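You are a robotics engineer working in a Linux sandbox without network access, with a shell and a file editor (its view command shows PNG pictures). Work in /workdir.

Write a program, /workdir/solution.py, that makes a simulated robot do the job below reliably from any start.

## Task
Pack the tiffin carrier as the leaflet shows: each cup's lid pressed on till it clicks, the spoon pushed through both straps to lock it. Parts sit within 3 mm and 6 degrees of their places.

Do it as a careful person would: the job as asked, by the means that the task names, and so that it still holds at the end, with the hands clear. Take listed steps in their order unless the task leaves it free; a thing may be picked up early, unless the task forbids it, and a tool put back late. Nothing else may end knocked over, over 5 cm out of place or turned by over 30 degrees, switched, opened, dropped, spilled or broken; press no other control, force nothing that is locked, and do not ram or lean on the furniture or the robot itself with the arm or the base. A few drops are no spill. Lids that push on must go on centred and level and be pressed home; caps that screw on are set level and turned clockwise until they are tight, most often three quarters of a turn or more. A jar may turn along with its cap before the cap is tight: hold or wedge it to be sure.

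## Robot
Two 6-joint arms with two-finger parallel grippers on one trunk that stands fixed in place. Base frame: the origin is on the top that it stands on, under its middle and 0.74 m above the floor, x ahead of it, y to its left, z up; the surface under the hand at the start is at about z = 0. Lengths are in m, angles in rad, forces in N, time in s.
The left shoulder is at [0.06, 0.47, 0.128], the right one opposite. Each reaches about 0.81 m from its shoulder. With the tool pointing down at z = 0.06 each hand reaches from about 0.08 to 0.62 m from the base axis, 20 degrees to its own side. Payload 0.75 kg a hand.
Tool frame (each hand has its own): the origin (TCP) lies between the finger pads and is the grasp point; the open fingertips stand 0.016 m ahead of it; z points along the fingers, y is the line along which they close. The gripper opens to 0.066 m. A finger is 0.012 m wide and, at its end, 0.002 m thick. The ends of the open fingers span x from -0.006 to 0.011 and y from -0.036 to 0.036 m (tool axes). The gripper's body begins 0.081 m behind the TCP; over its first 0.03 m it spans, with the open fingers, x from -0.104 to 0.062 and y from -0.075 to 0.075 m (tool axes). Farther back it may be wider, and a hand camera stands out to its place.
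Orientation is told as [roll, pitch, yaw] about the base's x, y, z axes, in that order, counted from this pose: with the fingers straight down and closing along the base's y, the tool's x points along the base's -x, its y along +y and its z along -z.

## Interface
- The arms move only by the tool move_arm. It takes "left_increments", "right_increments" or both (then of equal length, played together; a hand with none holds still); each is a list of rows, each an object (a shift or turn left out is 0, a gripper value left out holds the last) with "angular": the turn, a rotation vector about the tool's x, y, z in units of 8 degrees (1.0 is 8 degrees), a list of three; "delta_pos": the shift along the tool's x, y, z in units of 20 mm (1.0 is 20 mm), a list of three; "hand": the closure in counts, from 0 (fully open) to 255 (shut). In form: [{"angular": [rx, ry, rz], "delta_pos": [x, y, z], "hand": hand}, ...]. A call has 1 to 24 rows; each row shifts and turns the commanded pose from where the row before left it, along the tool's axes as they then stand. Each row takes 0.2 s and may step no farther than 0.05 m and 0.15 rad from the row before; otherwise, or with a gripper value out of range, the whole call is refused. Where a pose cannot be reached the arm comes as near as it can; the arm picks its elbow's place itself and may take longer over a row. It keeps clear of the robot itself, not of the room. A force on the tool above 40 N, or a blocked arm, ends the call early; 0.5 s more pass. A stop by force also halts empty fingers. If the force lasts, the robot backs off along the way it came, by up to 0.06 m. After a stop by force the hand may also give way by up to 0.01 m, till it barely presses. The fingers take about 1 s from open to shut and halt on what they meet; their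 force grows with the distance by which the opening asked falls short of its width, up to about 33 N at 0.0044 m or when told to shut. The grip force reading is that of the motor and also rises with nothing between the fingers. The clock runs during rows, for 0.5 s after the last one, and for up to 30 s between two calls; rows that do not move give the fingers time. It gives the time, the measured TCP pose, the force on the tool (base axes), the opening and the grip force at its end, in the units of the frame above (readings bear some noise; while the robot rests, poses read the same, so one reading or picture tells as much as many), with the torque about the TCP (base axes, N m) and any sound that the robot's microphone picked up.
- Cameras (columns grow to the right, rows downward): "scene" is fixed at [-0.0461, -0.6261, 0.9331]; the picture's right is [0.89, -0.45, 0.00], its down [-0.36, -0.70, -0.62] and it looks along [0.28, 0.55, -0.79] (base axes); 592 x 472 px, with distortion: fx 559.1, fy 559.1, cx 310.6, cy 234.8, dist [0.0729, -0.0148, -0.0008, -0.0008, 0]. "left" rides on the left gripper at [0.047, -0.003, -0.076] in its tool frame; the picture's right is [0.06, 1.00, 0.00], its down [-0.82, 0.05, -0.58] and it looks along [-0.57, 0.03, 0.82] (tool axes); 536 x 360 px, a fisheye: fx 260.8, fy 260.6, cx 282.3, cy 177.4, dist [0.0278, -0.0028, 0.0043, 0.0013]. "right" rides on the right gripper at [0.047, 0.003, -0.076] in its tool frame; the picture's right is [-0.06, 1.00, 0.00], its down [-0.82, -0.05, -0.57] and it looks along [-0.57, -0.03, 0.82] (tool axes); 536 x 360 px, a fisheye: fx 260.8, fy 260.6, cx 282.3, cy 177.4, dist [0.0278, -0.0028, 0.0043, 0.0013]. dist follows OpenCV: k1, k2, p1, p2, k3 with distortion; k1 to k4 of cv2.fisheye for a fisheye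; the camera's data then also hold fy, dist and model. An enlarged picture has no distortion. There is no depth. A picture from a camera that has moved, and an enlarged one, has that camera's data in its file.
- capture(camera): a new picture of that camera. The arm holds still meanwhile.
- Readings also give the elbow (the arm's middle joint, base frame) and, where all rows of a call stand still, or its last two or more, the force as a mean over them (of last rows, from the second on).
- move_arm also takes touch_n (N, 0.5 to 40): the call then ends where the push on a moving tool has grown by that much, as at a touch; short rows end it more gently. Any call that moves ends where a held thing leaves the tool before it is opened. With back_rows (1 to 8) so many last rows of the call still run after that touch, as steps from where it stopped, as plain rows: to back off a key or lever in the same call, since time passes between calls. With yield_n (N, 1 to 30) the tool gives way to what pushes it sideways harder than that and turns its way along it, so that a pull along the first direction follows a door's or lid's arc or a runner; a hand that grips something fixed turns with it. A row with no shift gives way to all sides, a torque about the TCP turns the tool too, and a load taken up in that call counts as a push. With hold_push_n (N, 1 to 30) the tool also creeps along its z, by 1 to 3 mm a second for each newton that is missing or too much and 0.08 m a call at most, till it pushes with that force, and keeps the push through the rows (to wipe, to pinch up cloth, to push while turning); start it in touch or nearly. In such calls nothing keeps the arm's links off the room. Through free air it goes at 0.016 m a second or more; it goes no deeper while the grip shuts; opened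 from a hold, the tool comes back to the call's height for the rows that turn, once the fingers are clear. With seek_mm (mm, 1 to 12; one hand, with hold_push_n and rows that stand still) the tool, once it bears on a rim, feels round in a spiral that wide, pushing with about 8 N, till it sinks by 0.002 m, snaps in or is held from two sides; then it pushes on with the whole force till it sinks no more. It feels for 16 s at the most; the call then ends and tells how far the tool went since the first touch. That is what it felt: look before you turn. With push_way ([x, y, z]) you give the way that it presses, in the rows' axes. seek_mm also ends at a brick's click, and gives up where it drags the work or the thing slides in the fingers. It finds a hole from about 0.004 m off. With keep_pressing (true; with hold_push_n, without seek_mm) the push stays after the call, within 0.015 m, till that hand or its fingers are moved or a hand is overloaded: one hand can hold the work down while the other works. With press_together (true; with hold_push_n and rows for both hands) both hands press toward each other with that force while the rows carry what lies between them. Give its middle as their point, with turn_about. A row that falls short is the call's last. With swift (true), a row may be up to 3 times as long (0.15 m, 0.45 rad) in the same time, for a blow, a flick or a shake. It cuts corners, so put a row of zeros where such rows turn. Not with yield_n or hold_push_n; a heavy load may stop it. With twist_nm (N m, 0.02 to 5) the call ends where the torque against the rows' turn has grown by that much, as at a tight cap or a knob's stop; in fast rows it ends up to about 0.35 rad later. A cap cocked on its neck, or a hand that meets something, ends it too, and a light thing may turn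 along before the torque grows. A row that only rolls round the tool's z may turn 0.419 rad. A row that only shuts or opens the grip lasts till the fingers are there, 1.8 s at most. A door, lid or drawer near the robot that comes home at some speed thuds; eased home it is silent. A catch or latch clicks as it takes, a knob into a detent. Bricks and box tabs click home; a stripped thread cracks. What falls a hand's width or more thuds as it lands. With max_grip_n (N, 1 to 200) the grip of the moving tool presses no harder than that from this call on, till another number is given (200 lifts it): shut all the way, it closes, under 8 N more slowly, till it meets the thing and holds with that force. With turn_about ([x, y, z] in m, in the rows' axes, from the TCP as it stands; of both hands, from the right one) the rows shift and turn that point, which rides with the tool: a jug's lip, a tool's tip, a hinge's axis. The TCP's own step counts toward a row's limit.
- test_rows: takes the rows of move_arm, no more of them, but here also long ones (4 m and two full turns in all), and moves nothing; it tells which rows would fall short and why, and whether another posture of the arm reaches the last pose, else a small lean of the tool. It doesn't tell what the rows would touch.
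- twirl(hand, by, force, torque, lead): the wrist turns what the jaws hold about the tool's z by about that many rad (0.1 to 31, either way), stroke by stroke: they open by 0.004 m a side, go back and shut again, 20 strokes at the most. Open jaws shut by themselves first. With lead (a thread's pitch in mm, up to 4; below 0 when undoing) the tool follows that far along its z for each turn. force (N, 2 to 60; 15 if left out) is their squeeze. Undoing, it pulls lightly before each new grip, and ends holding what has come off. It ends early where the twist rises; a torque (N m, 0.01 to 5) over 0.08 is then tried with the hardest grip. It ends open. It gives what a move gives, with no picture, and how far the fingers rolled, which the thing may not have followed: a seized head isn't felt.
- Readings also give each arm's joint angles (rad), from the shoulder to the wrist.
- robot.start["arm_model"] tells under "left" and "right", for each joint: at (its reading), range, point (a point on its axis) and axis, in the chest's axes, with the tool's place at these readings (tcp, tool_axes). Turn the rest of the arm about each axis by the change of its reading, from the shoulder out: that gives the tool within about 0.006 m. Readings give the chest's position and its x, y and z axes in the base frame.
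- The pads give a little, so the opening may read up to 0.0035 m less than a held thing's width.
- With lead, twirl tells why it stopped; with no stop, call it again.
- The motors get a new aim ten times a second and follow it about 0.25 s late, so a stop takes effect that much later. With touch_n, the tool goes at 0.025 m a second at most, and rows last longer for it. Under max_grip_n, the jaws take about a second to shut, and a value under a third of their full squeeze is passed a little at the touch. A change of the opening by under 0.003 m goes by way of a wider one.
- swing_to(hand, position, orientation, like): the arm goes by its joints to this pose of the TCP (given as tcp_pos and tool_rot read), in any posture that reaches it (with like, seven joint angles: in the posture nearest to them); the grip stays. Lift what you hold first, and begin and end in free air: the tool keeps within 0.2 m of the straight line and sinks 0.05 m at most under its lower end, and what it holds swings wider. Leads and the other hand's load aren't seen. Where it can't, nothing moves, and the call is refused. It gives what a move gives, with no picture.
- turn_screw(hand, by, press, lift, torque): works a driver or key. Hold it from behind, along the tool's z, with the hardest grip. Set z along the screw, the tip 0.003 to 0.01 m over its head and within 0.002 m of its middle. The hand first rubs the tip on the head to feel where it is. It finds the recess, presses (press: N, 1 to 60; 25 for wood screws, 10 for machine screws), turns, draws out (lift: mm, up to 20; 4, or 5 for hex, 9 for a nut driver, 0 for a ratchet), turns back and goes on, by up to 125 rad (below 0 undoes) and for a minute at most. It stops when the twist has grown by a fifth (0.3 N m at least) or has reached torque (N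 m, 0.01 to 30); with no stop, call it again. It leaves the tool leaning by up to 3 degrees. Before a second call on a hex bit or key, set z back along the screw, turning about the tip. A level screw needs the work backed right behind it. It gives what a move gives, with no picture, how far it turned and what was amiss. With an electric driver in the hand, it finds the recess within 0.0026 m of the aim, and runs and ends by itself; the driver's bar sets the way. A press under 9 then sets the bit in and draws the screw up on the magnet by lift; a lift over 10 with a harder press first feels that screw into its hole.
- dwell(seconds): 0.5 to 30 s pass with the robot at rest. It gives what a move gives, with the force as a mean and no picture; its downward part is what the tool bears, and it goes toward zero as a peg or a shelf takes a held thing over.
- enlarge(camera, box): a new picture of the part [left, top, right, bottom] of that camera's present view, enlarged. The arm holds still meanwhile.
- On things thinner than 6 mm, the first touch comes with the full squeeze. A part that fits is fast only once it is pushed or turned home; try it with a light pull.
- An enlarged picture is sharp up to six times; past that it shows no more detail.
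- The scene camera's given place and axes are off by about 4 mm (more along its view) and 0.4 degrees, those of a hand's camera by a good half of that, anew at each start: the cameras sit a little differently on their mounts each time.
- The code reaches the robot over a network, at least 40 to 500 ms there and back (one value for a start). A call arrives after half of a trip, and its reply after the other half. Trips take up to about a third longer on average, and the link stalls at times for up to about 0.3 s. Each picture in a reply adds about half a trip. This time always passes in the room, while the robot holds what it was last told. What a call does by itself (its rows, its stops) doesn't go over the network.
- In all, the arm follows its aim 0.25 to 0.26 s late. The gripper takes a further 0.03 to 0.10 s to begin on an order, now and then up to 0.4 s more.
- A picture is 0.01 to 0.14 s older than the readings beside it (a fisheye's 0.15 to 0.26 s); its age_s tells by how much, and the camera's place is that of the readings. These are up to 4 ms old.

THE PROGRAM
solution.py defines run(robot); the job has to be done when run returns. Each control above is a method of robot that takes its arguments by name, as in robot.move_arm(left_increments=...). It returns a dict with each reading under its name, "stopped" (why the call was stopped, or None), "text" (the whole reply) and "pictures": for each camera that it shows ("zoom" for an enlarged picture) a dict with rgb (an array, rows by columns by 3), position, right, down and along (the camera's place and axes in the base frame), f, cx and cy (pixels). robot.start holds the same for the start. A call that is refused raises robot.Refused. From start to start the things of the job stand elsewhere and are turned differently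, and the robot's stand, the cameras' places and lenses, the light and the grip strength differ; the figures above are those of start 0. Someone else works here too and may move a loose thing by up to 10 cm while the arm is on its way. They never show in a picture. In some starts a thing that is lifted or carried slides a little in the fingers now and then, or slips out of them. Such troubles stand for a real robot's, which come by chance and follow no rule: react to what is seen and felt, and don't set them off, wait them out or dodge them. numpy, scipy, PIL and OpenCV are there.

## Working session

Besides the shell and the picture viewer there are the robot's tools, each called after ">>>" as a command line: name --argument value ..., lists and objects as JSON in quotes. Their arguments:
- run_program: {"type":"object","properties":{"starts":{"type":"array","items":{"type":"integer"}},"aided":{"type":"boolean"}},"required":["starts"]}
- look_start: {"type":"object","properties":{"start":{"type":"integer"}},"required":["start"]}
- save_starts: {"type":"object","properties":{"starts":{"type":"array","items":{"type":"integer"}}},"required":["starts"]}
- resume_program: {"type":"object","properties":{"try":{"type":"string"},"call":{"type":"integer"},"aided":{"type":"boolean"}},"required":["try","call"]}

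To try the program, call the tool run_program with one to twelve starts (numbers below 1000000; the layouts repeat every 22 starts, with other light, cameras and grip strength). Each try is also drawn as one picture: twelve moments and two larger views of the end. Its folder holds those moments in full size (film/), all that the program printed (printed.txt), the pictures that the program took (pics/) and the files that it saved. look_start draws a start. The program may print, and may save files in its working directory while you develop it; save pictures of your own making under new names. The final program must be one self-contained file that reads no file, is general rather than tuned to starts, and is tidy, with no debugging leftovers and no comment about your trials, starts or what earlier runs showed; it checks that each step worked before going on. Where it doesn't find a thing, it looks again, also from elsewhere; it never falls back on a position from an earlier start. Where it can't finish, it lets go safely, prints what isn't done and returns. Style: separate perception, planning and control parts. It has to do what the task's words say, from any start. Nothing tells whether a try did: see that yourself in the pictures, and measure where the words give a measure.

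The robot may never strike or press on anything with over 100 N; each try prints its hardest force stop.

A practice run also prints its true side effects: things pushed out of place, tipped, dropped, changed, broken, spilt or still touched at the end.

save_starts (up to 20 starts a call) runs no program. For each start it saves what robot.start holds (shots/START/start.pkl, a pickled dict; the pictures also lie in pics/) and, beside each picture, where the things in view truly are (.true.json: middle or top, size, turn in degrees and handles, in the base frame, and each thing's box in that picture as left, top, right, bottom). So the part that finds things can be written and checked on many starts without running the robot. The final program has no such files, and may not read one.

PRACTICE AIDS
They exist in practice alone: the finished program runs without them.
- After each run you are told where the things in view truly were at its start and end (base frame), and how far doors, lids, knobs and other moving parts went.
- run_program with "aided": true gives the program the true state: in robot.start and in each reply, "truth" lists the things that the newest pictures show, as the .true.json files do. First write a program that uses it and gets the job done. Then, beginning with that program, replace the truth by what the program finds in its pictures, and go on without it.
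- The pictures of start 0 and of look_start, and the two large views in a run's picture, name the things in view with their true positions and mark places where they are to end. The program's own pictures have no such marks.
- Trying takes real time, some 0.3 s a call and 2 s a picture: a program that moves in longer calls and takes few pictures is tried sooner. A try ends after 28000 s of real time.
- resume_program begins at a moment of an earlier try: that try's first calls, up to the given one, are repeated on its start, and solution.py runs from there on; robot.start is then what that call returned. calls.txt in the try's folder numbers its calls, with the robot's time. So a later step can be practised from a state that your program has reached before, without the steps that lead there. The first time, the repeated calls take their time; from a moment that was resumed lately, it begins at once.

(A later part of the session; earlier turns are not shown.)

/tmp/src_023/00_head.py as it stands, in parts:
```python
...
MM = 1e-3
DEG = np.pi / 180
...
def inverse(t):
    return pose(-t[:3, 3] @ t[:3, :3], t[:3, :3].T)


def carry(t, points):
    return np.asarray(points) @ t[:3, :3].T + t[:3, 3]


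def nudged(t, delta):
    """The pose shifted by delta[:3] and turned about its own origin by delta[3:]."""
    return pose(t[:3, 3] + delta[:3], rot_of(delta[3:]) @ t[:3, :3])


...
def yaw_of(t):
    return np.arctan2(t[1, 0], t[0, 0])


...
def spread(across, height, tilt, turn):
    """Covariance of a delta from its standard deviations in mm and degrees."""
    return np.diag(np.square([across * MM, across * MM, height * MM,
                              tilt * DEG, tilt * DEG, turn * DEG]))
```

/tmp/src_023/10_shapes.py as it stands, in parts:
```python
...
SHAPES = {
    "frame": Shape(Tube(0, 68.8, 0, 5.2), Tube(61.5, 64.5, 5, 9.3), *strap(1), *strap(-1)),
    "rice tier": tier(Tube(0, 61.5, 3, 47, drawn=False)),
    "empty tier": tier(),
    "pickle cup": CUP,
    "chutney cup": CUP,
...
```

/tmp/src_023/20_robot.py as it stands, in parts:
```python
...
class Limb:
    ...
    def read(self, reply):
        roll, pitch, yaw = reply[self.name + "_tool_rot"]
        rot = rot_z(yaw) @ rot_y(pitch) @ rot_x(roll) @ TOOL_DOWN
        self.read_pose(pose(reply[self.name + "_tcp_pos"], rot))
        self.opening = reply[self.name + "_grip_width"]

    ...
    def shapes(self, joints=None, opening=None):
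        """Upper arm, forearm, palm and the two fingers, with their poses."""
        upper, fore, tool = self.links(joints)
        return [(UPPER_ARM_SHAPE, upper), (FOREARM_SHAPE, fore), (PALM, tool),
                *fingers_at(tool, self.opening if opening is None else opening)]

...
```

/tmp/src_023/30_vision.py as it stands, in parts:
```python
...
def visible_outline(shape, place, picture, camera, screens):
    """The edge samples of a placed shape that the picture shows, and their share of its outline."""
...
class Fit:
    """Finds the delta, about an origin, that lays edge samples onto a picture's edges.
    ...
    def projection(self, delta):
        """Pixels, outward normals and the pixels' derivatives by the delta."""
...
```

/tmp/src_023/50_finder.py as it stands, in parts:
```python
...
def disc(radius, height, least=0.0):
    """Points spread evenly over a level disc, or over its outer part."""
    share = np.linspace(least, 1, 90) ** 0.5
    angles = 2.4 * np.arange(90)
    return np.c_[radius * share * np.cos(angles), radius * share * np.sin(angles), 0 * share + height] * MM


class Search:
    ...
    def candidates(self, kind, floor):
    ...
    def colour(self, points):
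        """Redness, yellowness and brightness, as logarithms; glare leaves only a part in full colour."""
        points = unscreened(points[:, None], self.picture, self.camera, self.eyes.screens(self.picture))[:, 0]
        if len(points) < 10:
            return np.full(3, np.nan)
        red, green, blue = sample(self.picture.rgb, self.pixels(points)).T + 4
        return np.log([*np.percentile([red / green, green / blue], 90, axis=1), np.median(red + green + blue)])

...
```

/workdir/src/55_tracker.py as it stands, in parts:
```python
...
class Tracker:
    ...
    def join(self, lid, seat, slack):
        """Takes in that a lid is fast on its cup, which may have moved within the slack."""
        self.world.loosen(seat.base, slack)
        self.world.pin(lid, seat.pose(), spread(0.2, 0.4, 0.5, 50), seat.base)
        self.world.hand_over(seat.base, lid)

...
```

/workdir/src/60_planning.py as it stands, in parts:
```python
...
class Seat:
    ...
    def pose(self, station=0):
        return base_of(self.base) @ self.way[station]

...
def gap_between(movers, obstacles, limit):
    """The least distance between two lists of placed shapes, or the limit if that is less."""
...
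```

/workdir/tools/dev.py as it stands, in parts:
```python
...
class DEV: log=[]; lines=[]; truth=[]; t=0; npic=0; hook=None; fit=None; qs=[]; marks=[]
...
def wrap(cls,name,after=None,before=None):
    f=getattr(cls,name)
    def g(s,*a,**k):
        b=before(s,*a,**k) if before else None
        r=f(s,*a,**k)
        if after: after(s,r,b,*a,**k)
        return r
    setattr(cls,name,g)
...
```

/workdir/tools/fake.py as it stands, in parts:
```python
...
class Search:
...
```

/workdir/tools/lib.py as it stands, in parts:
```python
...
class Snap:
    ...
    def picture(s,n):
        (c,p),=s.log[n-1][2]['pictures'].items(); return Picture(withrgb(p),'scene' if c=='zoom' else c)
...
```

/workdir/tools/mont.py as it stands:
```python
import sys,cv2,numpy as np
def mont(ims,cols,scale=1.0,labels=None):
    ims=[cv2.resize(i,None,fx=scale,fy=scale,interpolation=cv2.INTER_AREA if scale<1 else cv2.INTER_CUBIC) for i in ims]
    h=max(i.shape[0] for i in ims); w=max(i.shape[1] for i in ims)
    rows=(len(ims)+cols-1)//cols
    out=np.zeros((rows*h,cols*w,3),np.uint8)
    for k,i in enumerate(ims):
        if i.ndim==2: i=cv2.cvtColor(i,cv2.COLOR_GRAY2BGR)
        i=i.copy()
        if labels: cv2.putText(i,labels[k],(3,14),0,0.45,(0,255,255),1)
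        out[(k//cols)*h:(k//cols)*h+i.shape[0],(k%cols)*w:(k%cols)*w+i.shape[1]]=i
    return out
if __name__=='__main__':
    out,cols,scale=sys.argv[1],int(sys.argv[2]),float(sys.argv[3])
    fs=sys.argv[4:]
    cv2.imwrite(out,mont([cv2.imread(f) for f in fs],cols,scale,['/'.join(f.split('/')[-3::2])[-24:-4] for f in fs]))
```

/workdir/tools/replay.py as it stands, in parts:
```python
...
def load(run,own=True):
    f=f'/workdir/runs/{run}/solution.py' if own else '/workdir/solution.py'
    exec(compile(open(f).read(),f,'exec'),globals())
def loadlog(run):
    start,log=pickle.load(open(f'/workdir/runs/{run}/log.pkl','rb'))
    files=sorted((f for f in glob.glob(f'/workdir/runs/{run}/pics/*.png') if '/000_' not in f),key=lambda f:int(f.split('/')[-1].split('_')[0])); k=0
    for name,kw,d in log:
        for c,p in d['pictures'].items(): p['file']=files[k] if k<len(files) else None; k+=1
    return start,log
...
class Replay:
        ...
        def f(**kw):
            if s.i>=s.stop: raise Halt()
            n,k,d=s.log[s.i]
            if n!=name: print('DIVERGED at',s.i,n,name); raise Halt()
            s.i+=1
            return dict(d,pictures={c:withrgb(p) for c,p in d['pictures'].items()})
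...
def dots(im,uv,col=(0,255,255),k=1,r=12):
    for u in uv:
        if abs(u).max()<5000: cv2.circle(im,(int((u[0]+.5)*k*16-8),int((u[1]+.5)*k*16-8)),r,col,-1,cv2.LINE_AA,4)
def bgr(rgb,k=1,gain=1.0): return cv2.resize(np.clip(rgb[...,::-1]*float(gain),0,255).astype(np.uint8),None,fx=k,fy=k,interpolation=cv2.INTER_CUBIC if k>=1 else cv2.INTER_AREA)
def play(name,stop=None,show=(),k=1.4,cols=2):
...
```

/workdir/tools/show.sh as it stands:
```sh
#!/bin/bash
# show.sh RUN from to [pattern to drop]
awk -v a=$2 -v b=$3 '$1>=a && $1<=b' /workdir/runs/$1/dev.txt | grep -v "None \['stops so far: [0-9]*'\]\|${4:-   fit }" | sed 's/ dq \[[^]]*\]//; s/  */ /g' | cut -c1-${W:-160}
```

```bash
cd /workdir; grep -n '!!' tools/dev.py; W=210 tools/show.sh 024_start115 918 946 'None \[.hardest'; python3 - <<'EOF'
import pickle
start,log=pickle.load(open('/workdir/runs/024_start115/log.pkl','rb'))
for i in range(925,935):
    d=log[i][2]
    if 'right_elbow' in d: print(i+1,log[i][0],d['right_joint angles'],d['right_elbow'])
EOF
grep -n "def rack" -A10 src/10_shapes.py; grep -n "UPPER\|FORE" src/*.py; grep -n "rack" runs/024_start115/dev.txt | head -8 | cut -c1-170
```

```text
18:            if (extra and name!='enlarge') or r['stopped']: say('  !!',name,r['stopped'],extra)
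919 1368 see lid True n 213 81 q l74/l76/s73/s76 sur 2 2 [-0.7 0.8 -0.3] [-0.1 0.4 0.1] err [8.5 3.7 0.5] tilt 0.4/0
919 1368 see frame True n 512 1653 q l68/l67/s76/s76 sur 1 0 [ 0.1 -0.2 0. ] [0. 0. 0.1] err [9.4 3.7 0.2] yaw -0.6 tilt 0.1/0
919 1368 see chutney cup True n 66 103 q l85/l85/s79/s77 sur 0 0 [ 0. -0.1 0. ] [-0. 0. -0.] err [9. 3.3 0.9] tilt 0.2/0
919 1368 see lid True n 38 93 q l100/l100/s79/s79 sur 1 1 [ 0.1 0. -0. ] [-0. 0. 0.2] err [ 8.8 3.8 -0. ] tilt 0.2/0
919 1368 see empty tier True n 501 688 q l67/l69/s73/s73 sur 0 0 [ 0. -0. 0.] [ 0. -0. 0.] err [8.7 3.4 0.7] yaw -0.6 tilt 0.4/0
919 1368 AT lid True [-0.4 0.8 -0.2] [0.4 0.7 0. ] 
919 1368 == plan lid at [ 735. -145.] by right cost 8.8/3.0 w 12 lean -45 cpu 0
920 1371 mv l [397 80 244] miss [-0.8 0.4 -0.8] F [-8.2, 10.3, -9.8]
922 1378 mv l [300 472 310] miss [-0.3 1.6 0.1] F [2.5, 1.2, 0.6]
925 1388 mv r [ 672 -180 306] miss [ 0.2 -0.1 -1.6] F [17.8, 7.1, 8.7]
926 1388 see frame True n 883 q s80/s81 sur 0 [0. 0. 0.] [0. 0. 0.] err [9.4 3.7 0.2] yaw -0.5 tilt 0.1/0
927 1393 mv r [ 687 -173 95] miss [ 0.2 0. -1.7] F [3.8, 3.3, 0.2]
928 1395 grip 66.0 -> 65.7 0.0
929 1395 fit right mount n 198 q 0.75 sur 1 [ 0.1 -0.1 0.1 -1.9 1.6 0.3]
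929 1395 fit right align n 162 q 0.75 sur 15 [ 2. 2.2 -4.1 -1.6 4. 1.4]
929 1395 see lid True n 89 q r88/r88 sur 3 [ 0.1 0.1 -0. ] [-0. 0. 0.] err far
930 1398 !! move_arm stopped in row 8 (right hand): the arm was blocked (upper arm on something outside); the commanded pose is now the measured one ['the right upper arm leant on something, up to 52 N', 'harde
930 1398 ** SETBACK the arm stopped in row 8 (right hand): the arm was blocked (upper arm on something outside); the commanded pose is now the measured one
930 1398 == plan lid at [ 735. -146.] by right cost 9.4/3.3 w 12 lean -50 RELAY [180. 40.] cpu 1
931 1399 !! swing_to None ['the right upper arm leant on something, up to 34 N', 'hardest press of base, trunk or arm so far: 52 N']
932 1402 !! move_arm None ['the right upper arm leant on something, up to 27 N', 'hardest press of base, trunk or arm so far: 52 N']
932 1402 mv r [ 678 -162 98] miss [ 1.4 -0.5 -1.7] F [11.2, 6.0, -0.3]
933 1403 grip 66.0 -> 65.7 0.1
934 1403 fit right mount n 198 q 0.77 sur 1 [ 0. -0.1 0.1 -1.1 1.6 0.2]
934 1403 fit right align n 204 q 0.45 sur 15 [ 3.7 0. -2.3 -0.2 0.8 -0.8]
934 1403 see lid True n 88 q r74/r75 sur 3 [ 0.1 0. -0. ] [-0. 0. 0.] err far
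935 1407 mv r [ 727 -148 51] miss [-1.3 -0.5 -2.1] F [-9.1, -5.5, -2.3]
936 1407 see lid True n 161 q r86/r84 sur 2 [ 0.1 0. -0. ] [-0. 0. 0.] err far
937 1409 mv r [ 727 -147 26] miss [-1.6 0.5 -3.3] F [-13.9, -8.4, -2.3]
938 1410 mv r [ 729 -147 26] miss [ 0.6 0.6 -0.5] F [9.3, 5.5, -1.7]
939 1412 grip 0.0 -> 12.4 32.5
940 1414 mv r [ 729 -147 67] miss [-0.5 -0.3 1. ] F [-15.0, -9.0, -3.2]
941 1414 see lid True n 126 q r89/r90 sur 0 [-1. 0.1 -0.3] [-0.2 0.7 -0. ] err far
944 1424 mv r [184 36 311] miss [ 1.1 -0.7 1. ] F [-6.3, -9.4, -9.0]
946 1424 see lid True n 128 88 q r85/r84/s95/s94 sur 1 3 [ 0.5 -0. 0.8] [-0.4 0.4 0.2] err far
946 1424 AT lid True [ 0.9 -1.6 286.8] [-0.5 0.1 -0. ] 
927 move_arm [0.407, 0.738, 0.0, 1.068, 0.188, 0.524, -0.152] [0.2862, -0.373, 0.3099]
928 move_arm [0.407, 0.738, 0.0, 1.068, 0.183, 0.525, -0.15] [0.2862, -0.373, 0.3099]
930 move_arm [0.419, 0.962, 0.0, 0.724, 0.147, 0.634, -0.112] [0.3161, -0.3561, 0.2509]
931 swing_to [0.419, 0.96, 0.0, 0.717, 0.147, 0.634, -0.112] [0.3161, -0.3561, 0.2509]
932 move_arm [0.51, 0.703, 0.0, 1.171, -0.412, 0.417, 0.63] [0.269, -0.3529, 0.3181]
933 move_arm [0.51, 0.703, 0.0, 1.173, -0.412, 0.426, 0.632] [0.269, -0.3529, 0.3181]
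935 move_arm [0.487, 0.99, 0.0, 0.784, -0.305, 0.513, 0.506] [0.3101, -0.3371, 0.243]
174:def rack():
175-    """It holds four upright rods that belong to another job."""
176-    rods = [Hull([(u, y + v, z) for u, v in ring(6) for z in (35, 190)] + [(0, y, 204)]) for y in (-53, 0, 53, 106)]
177-    return Shape(box((-26, 26), (-132.5, 132.5), (0, 39)), box((-4, 4), (-110, -102), (0, 85), False), *rods)
178-
179-
180-CUP = Shape(Tube(24.8, 27.3, 2, 32, foot=24.4), Tube(0, 24.2, 0, 21.6, drawn=False))
181-SPOON_REST = Shape(box((-95, 45), (-14, 14), (0, 4)), box((-93, -83), (-13.5, 13.5), (3, 15)),
182-                   box((31, 41), (-13.5, 13.5), (3, 15)))
183-SHAPES = {
184-    "frame": Shape(Tube(0, 68.8, 0, 5.2), Tube(61.5, 64.5, 5, 9.3), *strap(1), *strap(-1)),
src/20_robot.py:8:UPPER_ARM, UPPER_ARM_BEND, FOREARM, HAND_LENGTH = 0.3059, 0.1961, 0.3, 0.1998
src/20_robot.py:28:UPPER_ARM_SHAPE = Shape(box((-23, 23), (-23, 23), (100, 320)), box((-22, 85), (-45, 45), (265, 330)))
src/20_robot.py:29:FOREARM_SHAPE = Shape(box((-28, 28), (-40, 40), (-25, 325)))
src/20_robot.py:47:    elbow = upper @ rot_y(UPPER_ARM_BEND)[:, 2] * UPPER_ARM
src/20_robot.py:48:    tcp = elbow + fore[:, 2] * FOREARM + tool[:, 2] * HAND_LENGTH
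src/20_robot.py:56:    cosine = (wrist @ wrist - UPPER_ARM ** 2 - FOREARM ** 2) / (2 * UPPER_ARM * FOREARM)
src/20_robot.py:59:            - np.arctan2(FOREARM * np.sin(bend), UPPER_ARM + FOREARM * np.cos(bend)))
src/20_robot.py:61:    return np.array([waist, lean - UPPER_ARM_BEND, bend + UPPER_ARM_BEND,
src/20_robot.py:69:    wrist = carry(fore, UP * FOREARM)
src/20_robot.py:137:        return [(UPPER_ARM_SHAPE, upper), (FOREARM_SHAPE, fore), (PALM, tool),
```

```bash
cd /workdir; export OMP_NUM_THREADS=1 OPENBLAS_NUM_THREADS=1; sed -i "s/if (extra and name!='enlarge') or r\['stopped'\]/extra=[e for e in extra if not e.startswith(('hardest press','stops so far'))]\n            if (extra and name!='enlarge') or r['stopped']/" tools/dev.py; cat > /tmp/c.py <<'EOF'
exec(open('/workdir/tools/replay.py').read())
name='024_start115'
load(name); start,log=loadlog(name)
seen=set()
for d in [start]+[l[2] for l in log]:
    for t in (d.get('truth') or []):
        if abs(t['centre'][0]-.215)<.05 and t['centre'][1]<-.3 and 'lid' not in t['name']:
            k=(t['name'],tuple(np.round(t['centre'],3)))
            if k not in seen: seen.add(k); print(d['time'],t['name'],t['centre'],t.get('size'),t.get('yaw'))
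K=play(name,930); w=K['P'].world
rack=[t for t in w.things if t.kind=='rack'][0]; print(rack.pose()[:3,3],yaw_of(rack.pose())/DEG)
limb=w.limbs['right']; print(limb.joints,limb.errors)
up=limb.shapes()[0]; print(up[1][:3,3]); print((carry(inverse(up[1])@rack.pose(),[[0,y*MM,.204] for y in (-53,0,53,106)])*1e3).round(1), carry(rack.pose(),[[0,y*MM,.204] for y in (-53,0,53,106)]).round(3))
print(gap_between([up],[(rack.shape,rack.pose())],.05))
EOF
time python3 /tmp/c.py; ls exp tools
```

```text
empty tier: its lugs are elsewhere than they seemed
empty tier: its lugs are elsewhere than they seemed
lid: the arm stopped in row 8 (right hand): the arm was blocked (upper arm on something outside); the commanded pose is now the measured one
exp:
an1.py
an2.py
an3.py
an4.py
an5.py
base.py
cam.py
e1.py
e2.py
errm.py
errm2.py
f1.py
f2.py
f3.py
f4.py
f5.py
f6.py
f7.py
f8.py
f9.py
fing.py
full.py
geo.pkl
geo.py
geo1.py
geo2.py
geo3.py
kin.py
obs.pkl
p1.py
p2.py
p3.py
p4.py
p5.py
p6.py
p7.py
p8.py
pnp.pkl
pnp.py
q1.py
q2.py
q3.py
q4.py
q5.py
q6.py
q7.py
r1.py
r10.py
r2.py
r3.py
r4.py
r5.py
r6.py
r7.py
r8.py
r9.py
rice.py
s1.py
s2.py
short.py
sv.py
w1.py
w2.py
y1.py

tools:
acc.py
build.sh
cmd.py
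dev.py
fake.py
fsum.sh
lib.py
mont.py
moved.py
pics.py
replay.py
show.sh
snap.py
sub.py
survey_check.py
surveys.py
top.py
worlds.pyTraceback (most recent call last):
  File "/tmp/c.py", line 11, in <module>
    rack=[t for t in w.things if t.kind=='rack'][0]; print(rack.pose()[:3,3],yaw_of(rack.pose())/DEG)
         ~~~~~~~~~~~~~~~~~~~~~~~~~~~~~~~~~~~~~~~^^^
IndexError: list index out of range

real	1m45.681s
user	1m45.709s
sys	0m0.361s
```

```bash
cd /workdir; for d in runs/02[0-4]*; do echo -n "$(basename $d):$(grep -c rack $d/dev.txt)/$(grep -c leaflet $d/dev.txt) "; done; echo; cat src/50_finder.py; W=140 tools/show.sh 024_start115 1 120 'see \|fit ' | head -50
```

```text
020_start80:0/0 020_start85:0/0 021_start67:0/1 021_start68:0/1 021_start71:0/1 021_start72:0/0 021_start73:0/1 021_start80:0/0 021_start82:0/1 021_start84:0/1 022_start11:0/0 022_start8:0/0 023_start102:0/0 023_start107:0/0 023_start93:0/1 023_start94:0/0 023_start96:0/2 023_start99:0/0 024_start110:0/1 024_start111:0/1 024_start115:0/1 024_start116:0/0 024_start117:0/1 024_start118:0/2 024_start121:0/0 024_start124:0/0 024_start126:0/1 024_start127:0/0 024_start128:0/0 024_start129:0/0 
# ======================================================================================
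# Perception: finding things whose place is not known
#
# A thing's level edges at a few heights are swept over the picture's edges as seen from
# above. Each peak is then tested by its colour and by a fit of the whole outline.
# ======================================================================================

Sighting = namedtuple("Sighting", "score kind place fit")
TABLE = np.array([[-0.15, -0.7], [0.95, 1.0]])
RIMS = {"frame": [9.3, 5.2], "rice tier": [62], "empty tier": [62], "pickle cup": [32],
        "chutney cup": [32], "lid": [8.8], "cover": [9], "spoon": [0], "leaflet": [0, 260], "rack": [39, 190]}
SWEPT_YAWS = {"spoon": np.arange(0, 360, 4) * DEG, "leaflet": np.arange(-40, 40, 1) * DEG,
              "rack": np.arange(-40, 40, 1.5) * DEG}
IN_GLARE = {"rice tier": "empty tier", "pickle cup": "lid", "chutney cup": "lid"}
LUGGED = ("frame", "cover", *TIERS)
LUG_TURNS = [pose(rot=rot_z(yaw * DEG)) for yaw in (*range(0, 90, 2), *range(-90, 0, 2))]
FACES = {"rice tier": (45, 55), "empty tier": (45, 55), "pickle cup": (25, 24), "chutney cup": (25, 24),
         "lid": (22, 9), "cover": (55, 9), "frame": (55, 5)}


def peaks(scores, distance, count):
    """The columns and rows of the highest local maxima."""
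    highest = cv2.dilate(scores, np.ones((2 * distance + 1,) * 2))
    rows, columns = np.nonzero((scores >= highest) & (scores > 0.08))
    return np.c_[columns, rows][np.argsort(-scores[rows, columns])[:count]]


def disc(radius, height, least=0.0):
    """Points spread evenly over a level disc, or over its outer part."""
    share = np.linspace(least, 1, 90) ** 0.5
    angles = 2.4 * np.arange(90)
    return np.c_[radius * share * np.cos(angles), radius * share * np.sin(angles), 0 * share + height] * MM


class Search:
    """Looks for the missing things in one picture."""

    def __init__(self, eyes, picture):
        self.eyes, self.world, self.picture = eyes, eyes.world, picture
        self.camera = self.world.cameras[picture.camera].pose()

    def run(self, floor=0):
        """Takes in the best sightings first; each of them then hides the edges that it explains."""
        world, readings = self.world, []
        sightings = [self.sighting(kind, place) for kind in sorted({thing.kind for thing in world.missing})
                     for place in self.candidates(kind, floor) if self.has_colour(kind, place)]
        for _, kind, place, _ in sorted((s for s in sightings if s.score > 0), key=lambda s: -s.score):
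            wanted = [thing for thing in world.missing if thing.kind == kind]
            rivals = self.rivals(kind, place)
            again = wanted and all(t.kind == IN_GLARE.get(kind) for t in rivals) and self.verify(kind, place, rivals)
            if again and again.score > 0:
                world.missing += rivals
                thing = min(wanted, key=lambda t: norm(t.pose()[:3, 3] - place[:3, 3]))
                height, tilt = (6, 2) if kind == "spoon" else (0.1, 0.05)
                world.find(thing, place, spread(200, height, tilt, 1 if kind in ROUND else 30))
                readings.append(self.eyes.reading(again.fit, thing))
        if readings:
            world.update(*stacked(readings))

    def pixels(self, points):
        return self.picture.lens.project(carry(inverse(self.camera), points))

    def from_above(self, height):
        """The picture's edge points, with normals and weights, as if they all lay at this height."""
        picture, eye = self.picture, self.camera[:3, 3]
        rays = [picture.lens.rays(spots) @ self.camera[:3, :3].T
                for spots in (picture.spots, picture.spots + picture.normals[:, ::-1] * [1, -1])]
        spots, ahead = (eye[:2] + ray[:, :2] * (height - eye[2]) / np.minimum(ray[:, 2:], -1e-3) for ray in rays)
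        return spots, unit(ahead - spots)[:, ::-1] * [1, -1], picture.weights

    def candidates(self, kind, floor):
        shape, yaws = SHAPES[kind], SWEPT_YAWS.get(kind, [0])
        floor += 12 * MM * (kind == "spoon")
        cell = 3.5 * MM if kind in SWEPT_YAWS else max(1.6 * MM, shape.high[1] / 30)
        solids = [s for s in shape.solids if s.drawn and (kind in SWEPT_YAWS or isinstance(s, Tube))]
        samples = np.concatenate([solid.edges(3 * cell) for solid in solids])
        layers = [(EdgeMap(*self.from_above(floor + height * MM), *TABLE, cell),
                   samples[(abs(samples[:, 0, 2] - height * MM) < 1.5 * MM) & (abs(samples[:, 1, 2]) < 0.1)])
                  for height in RIMS[kind]]
        best = best_yaw = 0
        for yaw in yaws:
            turned = [(edges, rim[::1 + len(rim) // 70] @ rot_z(yaw).T) for edges, rim in layers]
            scores = np.mean([edges.sweep(rim[:, 0, :2], np.cross(rim[:, 1], UP)) for edges, rim in turned], axis=0)
            best, best_yaw = np.maximum(best, scores), np.where(scores > best, yaw, best_yaw)
        return [pose([*(TABLE[0] + cell * np.array([u, v])), floor], rot_z(best_yaw[v, u]))
                for u, v in peaks(best, 4, 8 if kind in SWEPT_YAWS else 60 if kind in ROUND else 16)]

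    def colour(self, points):
        """Redness, yellowness and brightness, as logarithms; glare leaves only a part in full colour."""
        points = unscreened(points[:, None], self.picture, self.camera, self.eyes.screens(self.picture))[:, 0]
        if len(points) < 10:
            return np.full(3, np.nan)
        red, green, blue = sample(self.picture.rgb, self.pixels(points)).T + 4
        return np.log([*np.percentile([red / green, green / blue], 90, axis=1), np.median(red + green + blue)])

    def has_colour(self, kind, place):
        if kind not in FACES:
            return True
        red, yellow, bright = self.colour(carry(place, disc(*FACES[kind])))
        if kind == "pickle cup":
            return red > 0.2
        if kind == "chutney cup":
            return red < 0 and yellow > 0.32
        if kind == "rice tier":
            return 0 < red < 0.45 and yellow > 0.34
        grey = abs(red) < 0.17 and yellow < 0.3
        return grey and (kind != "lid" or bright > self.colour(carry(place, disc(55, 0, 0.5)))[2] + 0.15)

    def rivals(self, kind, place):
        """The known things that leave no room for this one."""
        core = carry(place, SHAPES[kind].centre + 0.8 * (SHAPES[kind].skin - SHAPES[kind].centre))
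        return [thing for thing in self.world.known()
                if thing.bearer is None and thing.shape.gap_to(carry(inverse(thing.pose()), core), MM) <= 0]

    def sighting(self, kind, place):
        """The best score and place among the yaws at which the lugs or straps are best borne out."""
        if kind not in LUGGED:
            return self.verify(kind, place)
        scores = self.lug_scores(kind, place, [])
        tops = np.flatnonzero((scores >= np.roll(scores, 1)) & (scores >= np.roll(scores, -1)))
        return max((self.verify(kind, place @ LUG_TURNS[k]) for k in tops[np.argsort(-scores[tops])[:3]]),
                   key=lambda sighting: sighting.score)

    def lug_scores(self, kind, place, screens):
        """How well the picture bears out the lugs or straps at each of the turns."""
        picture, shape = self.picture, SHAPES[kind]
        fittings = [solid for solid in shape.solids if isinstance(solid, Hull)]
        pixel = norm(carry(place, shape.centre) - self.camera[:3, 3]) / picture.lens.focal[0]
        centre, reach = self.pixels(carry(place, shape.centre)), 1.6 * shape.radius / pixel
        edges = EdgeMap(picture.spots, picture.normals, picture.weights, centre - reach, centre + reach,
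                        max(1, (2.5 if kind == "frame" else 1.2) * MM / pixel))

        def support(option):
            eye = carry(inverse(option), self.camera[:3, 3])
            samples = unscreened(placed(shape.outline(eye, 3 * MM, False, fittings), option),
                                 picture, self.camera, screens)
            spots, ahead = (self.pixels(samples[:, 0] + samples[:, 1] * d) for d in (0, MM))
            return (edges.support(spots, (ahead - spots)[:, ::-1] * [1, -1]) - 0.05).sum()

        return np.array([support(place @ turn) for turn in LUG_TURNS])

    def verify(self, kind, place, rivals=()):
        """How well the picture bears out a thing there (above zero if it does), with the fitted place."""
        screens = self.eyes.screens(self.picture, rivals, 2 * MM)
        samples, share = visible_outline(SHAPES[kind], place, self.picture, self.camera, screens)
        if len(samples) < 16 or share < 0.4:
            return Sighting(-1, kind, place, None)
        fit = Fit(self.picture, self.camera, samples, place[:3, 3], spread(3, 0.1, 0.5, 2))
        telling = fit.hits[carry(inverse(place), samples[:, 0])[:, 0] > (41 * MM if kind == "spoon" else -1)]
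        quality = min(fit.quality, 1.2 * telling.sum() / max(20, len(telling)))
        score = quality - (0.43 if kind == "rack" else 0.55) - 0.2 * (1 - share)
        return Sighting(score, kind, nudged(place, fit.delta * [1, 1, 0, 0, 0, 1]), fit)


 2 6 mv l [299 469 310] miss [-0.6 -0.9 -0.3] F [-0.5, 0.5, -4.2]
 5 14 mv r [ 62 -879 311] miss [1.7 1.3 0.7] F [0.9, 6.4, -5.1]
 16 30 mv l [300 470 310] miss [-0.3 0.5 0.3] F [-4.7, 0.9, -5.1]
 20 39 mv r [ 360 -330 310] miss [ 0.4 -0.4 0. ] F [6.1, 4.0, 4.0]
 23 44 mv r [ 281 -420 309] miss [ 0.5 -0.1 -0.9] F [3.2, 1.0, 1.7]
 27 53 mv l [240 270 309] miss [ 0.1 -0. -0.6] F [-1.4, 1.8, -4.8]
 39 64 mv l [361 250 309] miss [ 0.5 0.1 -0.9] F [0.2, 0.1, -0.4]
 52 77 mv l [251 450 311] miss [ 1.2 -0.2 0.9] F [4.6, 1.3, 4.3]
 64 88 mv l [300 470 310] miss [ 0.2 -0.4 0.2] F [2.0, 0.6, 3.5]
 65 90 grip 5.0 -> 4.7 0.1
 68 95 mv r [ 361 -330 310] miss [ 0.7 -0.1 -0.4] F [1.0, 0.8, -0.8]
 69 96 grip 5.0 -> 5.0 0.0
 72 101 mv r [ 280 -420 310] miss [ 0.1 -0.2 0.3] F [4.1, 1.1, 4.1]
 76 110 mv l [240 270 309] miss [-0.1 -0.3 -0.6] F [0.3, -1.3, 0.4]
 88 121 mv l [359 250 310] miss [-0.9 0.2 0.1] F [-3.6, 2.7, -3.9]
101 135 mv l [249 450 310] miss [-0.5 -0.2 -0.3] F [1.9, 1.2, -0.8]
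111 135 == plan rice tier at [176. 322.] by left cost 0.5/0.0 w 3 lean -0 cpu 0
113 147 mv r [ 60 -880 311] miss [-0.5 -0. 0.6] F [0.1, 0.2, -1.7]
115 152 mv l [215 254 132] miss [-0.4 -0.3 -0.1] F [-0.4, -0.8, -1.1]
116 154 grip 66.0 -> 65.4 0.1
118 157 mv l [236 300 89] miss [ 0.6 -0.1 0. ] F [2.5, -4.8, 0.3]
120 160 mv l [235 301 64] miss [ 0.3 1. -0.6] F [1.1, -0.1, -1.2]
```

```bash
cd /workdir; export OMP_NUM_THREADS=1 OPENBLAS_NUM_THREADS=1; for d in runs/02[1-4]*; do echo -n "$(basename $d | cut -c10-):$(grep -m1 '== plan' $d/dev.txt | awk '{print $1}') "; done; echo; cat > /tmp/c.py <<'EOF'
exec(open('/workdir/tools/replay.py').read())
name=sys.argv[1]
load(name); ims=[];lab=[]
def v(s,r,b,kind,place,*a):
    if kind=='rack' and abs(place[0,3]-.22)<.04 and -.65<place[1,3]<-.35:
        screens=s.eyes.screens(s.picture,(),2*MM); sm,share=visible_outline(SHAPES[kind],place,s.picture,s.camera,screens)
        print(len(DEV.log),s.picture.camera,(place[:2,3]*1e3).round(),round(yaw_of(place)/DEG),'score %.2f share %.2f'%(r.score,share),r.fit and round(r.fit.quality,2))
        if r.fit and str(len(DEV.log)) not in lab:
            fit=r.fit; size=500; px=fit.projection(fit.delta)[0]; c=(px.min(0)+px.max(0))/2; h=np.ptp(px,axis=0).max()*.62; k=size/2/h
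            im=cv2.warpAffine(s.picture.rgb,np.c_[np.eye(2)*k,size/2-c*k],(size,size),flags=cv2.INTER_CUBIC); im=bgr(im,1,min(3,220/np.percentile(im,99)))
            q=(px-c)*k+size/2; dots(im,q[fit.hits>0],(0,255,255),1,12); dots(im,q[fit.hits==0],(255,0,255),1,12); ims.append(im); lab.append(str(len(DEV.log)))
wrap(Search,'verify',v)
K=play(name,int(sys.argv[2]))
if ims: cv2.imwrite('/workdir/v/a.png',mont(ims[:3],3,1,lab[:3]))
EOF
time python3 /tmp/c.py 024_start115 75
```

```text
67:24 68:111 71:24 72:24 73:24 80:40 82:21 84:111 11:21 8:21 102:24 107:21 93:24 94:24 96:21 99:21 110:21 111:21 115:111 116:73 117:24 118:21 121:21 124:23 126:21 127:49 128:24 129:24 
14 scene [ 242. -462.] 14 score -0.21 share 0.51 0.31
24 right [ 221. -465.] 2 score -0.01 share 1.00 0.42
24 right [ 221. -514.] 2 score -0.08 share 1.00 0.35
24 right [ 214. -413.] -8 score -0.22 share 1.00 0.21
73 right [ 221. -465.] 2 score -0.01 share 1.00 0.42
73 right [ 221. -518.] 2 score -0.06 share 1.00 0.37
73 right [ 218. -416.] 0 score -0.16 share 1.00 0.27
73 right [ 214. -360.] 5 score -0.27 share 1.00 0.16
real	0m19.729s
user	0m19.783s
sys	0m0.216s
```

View /workdir/v/a.png

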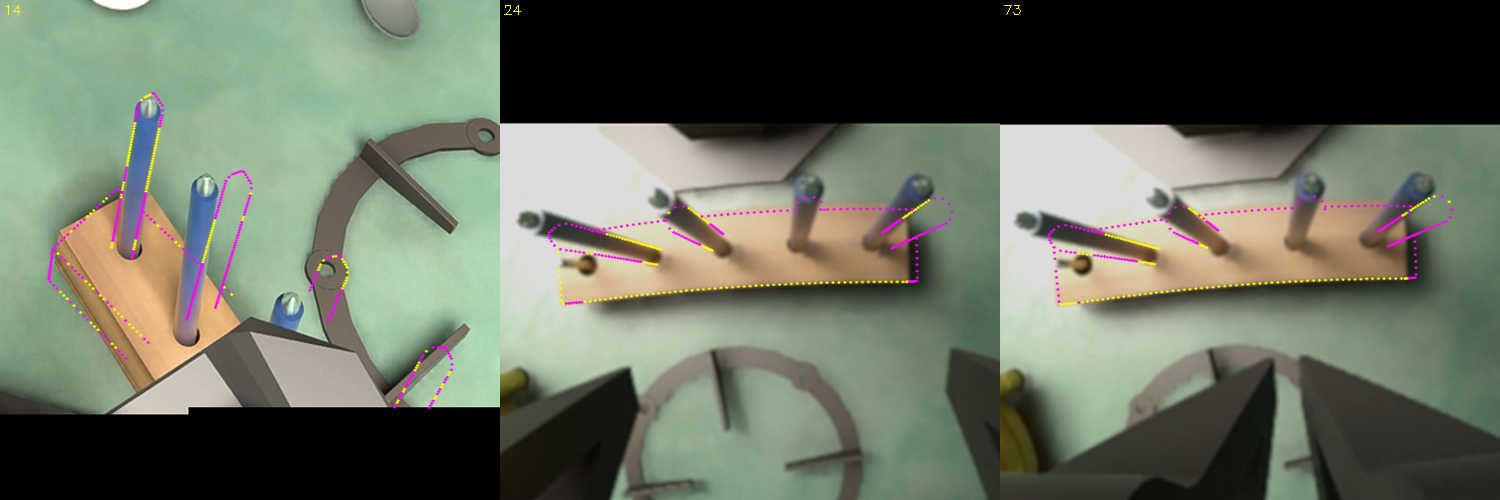

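```bash
cd /workdir; export OMP_NUM_THREADS=1 OPENBLAS_NUM_THREADS=1; cat > exp/r11.py <<'EOF'
exec(open('/workdir/tools/replay.py').read())
import io,contextlib
name=sys.argv[1]
load(name); out=[]
def v(s,r,b,*a):
    pass
def pre(s,*a):
    if s.picture.camera=='left': return
    res=[]; racks=[t for t in s.world.things if t.kind=='rack']
    for place in s.candidates('rack',0):
        screens=s.eyes.screens(s.picture,racks,2*MM); sm,share=visible_outline(SHAPES['rack'],place,s.picture,s.camera,screens)
        if share<.4 or len(sm)<16: continue
        qs=[Fit(s.picture,s.camera,sm,place[:3,3],d) for d in (spread(3,.1,.5,2),spread(3,6,2,2))]
        s.world.missing+=racks; col=s.colour(carry(place,disc(22,39.5))); [s.world.missing.remove(t) for t in racks]
        res.append((qs[1].quality-.2*(1-share),qs[0].quality-.2*(1-share),(nudged(place,qs[1].delta)[:2,3]*1e3).round().astype(int).tolist(),col[:2].round(2).tolist()))
    res.sort(reverse=True)
    out.append(s.picture.camera[0]+' '+' '.join('%.2f(%.2f)%s%s'%r for r in res[:2] if r[0]>.27).replace(', ',','))
_r=Search.run
def rr(s,*a): pre(s); return _r(s,*a)
Search.run=rr
with contextlib.redirect_stdout(io.StringIO()): K=play(name,24)
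print(name[9:],'|'.join(out[:3]))
EOF
time (ls -d runs/02[1-4]* | xargs -n1 basename | xargs -P2 -n1 python3 exp/r11.py)
```

```text
67 s |r |r 0.55(0.56)[217,-568][0.24,0.34] 0.45(0.41)[238,-533][0.25,0.37]
68 s |r |r 0.40(0.36)[213,-478][0.24,0.35] 0.40(0.36)[274,-449][-0.16,0.18]
71 s |r |r 0.58(0.57)[218,-471][0.22,0.31] 0.51(0.50)[218,-418][0.23,0.36]
72 s |r |r 0.56(0.57)[215,-478][0.26,0.34] 0.52(0.50)[216,-424][0.22,0.34]
73 s |r |r 0.65(0.62)[222,-481][0.27,0.16] 0.51(0.51)[221,-426][0.21,0.13]
80 s |r |r 0.70(0.67)[206,-372][0.18,0.29] 0.59(0.57)[206,-320][0.2,0.35]
82 s 0.69(0.64)[210,-315][0.31,0.43] 0.50(0.46)[211,-263][0.32,0.44]|r 0.73(0.68)[216,-317][0.22,0.29] 0.50(0.54)[209,-261][0.23,0.35]
84 s 0.27(0.28)[624,258][0.05,0.16]|r |r 0.64(0.38)[215,-471][0.19,0.34] 0.41(0.34)[215,-516][0.21,0.34]
11 s 0.68(0.65)[220,-318][0.3,0.38] 0.52(0.47)[219,-264][0.31,0.39]|r 
8 s 0.79(0.79)[221,-318][0.35,0.51] 0.59(0.63)[221,-264][0.36,0.52]|r 0.76(0.75)[230,-324][0.3,0.41] 0.53(0.52)[227,-271][0.31,0.44]
102 s 0.31(0.23)[619,294][0.07,0.18] 0.30(0.29)[617,200][0.07,0.13]|r |r 0.76(0.75)[214,-375][0.24,0.35] 0.61(0.61)[214,-323][0.27,0.39]
107 s 0.70(0.71)[214,-471][nan,nan]|r 
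93 s |r |r 0.77(0.70)[214,-464][0.29,0.4] 0.57(0.50)[215,-516][0.34,0.42]
94 s |r |r 0.55(0.54)[205,-482][0.27,0.4] 0.48(0.41)[205,-429][0.28,0.44]
99 s 0.86(0.87)[214,-308][0.3,0.44] 0.71(0.72)[214,-361][0.3,0.42]|r 
96 s |r 0.76(0.72)[212,-330][0.25,0.37]
111 s 0.53(0.54)[238,-557][0.2,0.3] 0.32(0.34)[-107,119][-0.0,0.28]|r 
110 s 0.46(0.50)[222,-477][0.3,0.44]|r 
115 s 0.36(0.22)[241,-461][nan,nan]|r |r 0.73(0.42)[223,-466][0.27,0.34] 0.54(0.35)[223,-517][0.26,0.35]
116 s |r |r 0.38(0.32)[226,-472][0.29,0.31] 0.34(0.25)[215,-522][0.31,0.31]
118 s 0.86(0.83)[210,-313][0.24,0.43]|r 0.53(0.55)[218,-314][0.21,0.29]
117 s |r |r 0.66(0.56)[220,-463][0.28,0.37] 0.45(0.46)[220,-410][0.25,0.38]
121 s 0.70(0.64)[214,-314][0.32,0.54] 0.55(0.51)[215,-261][0.33,0.55]|r 
124 s 0.61(0.56)[213,-370][0.26,0.45] 0.50(0.50)[215,-316][0.27,0.46]|r |r 0.72(0.64)[220,-371][0.27,0.39] 0.64(0.56)[220,-423][0.26,0.36]
126 s 0.74(0.69)[230,-328][nan,nan] 0.46(0.48)[232,-274][0.31,0.51]|r 0.69(0.67)[230,-327][0.26,0.43] 0.55(0.46)[224,-270][0.28,0.47]
127 s 0.68(0.59)[202,-561][0.25,0.41]|r |r 0.60(0.56)[206,-574][0.19,0.31] 0.52(0.47)[206,-521][0.23,0.35]
128 s |r |r 0.61(0.58)[212,-475][0.13,0.12] 0.58(0.52)[212,-422][0.09,0.08]
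129 s |r |r 0.60(0.56)[221,-471][0.23,0.35] 0.52(0.41)[220,-417][0.24,0.38]
real	3m35.564s
user	6m52.053s
sys	0m3.654s
```

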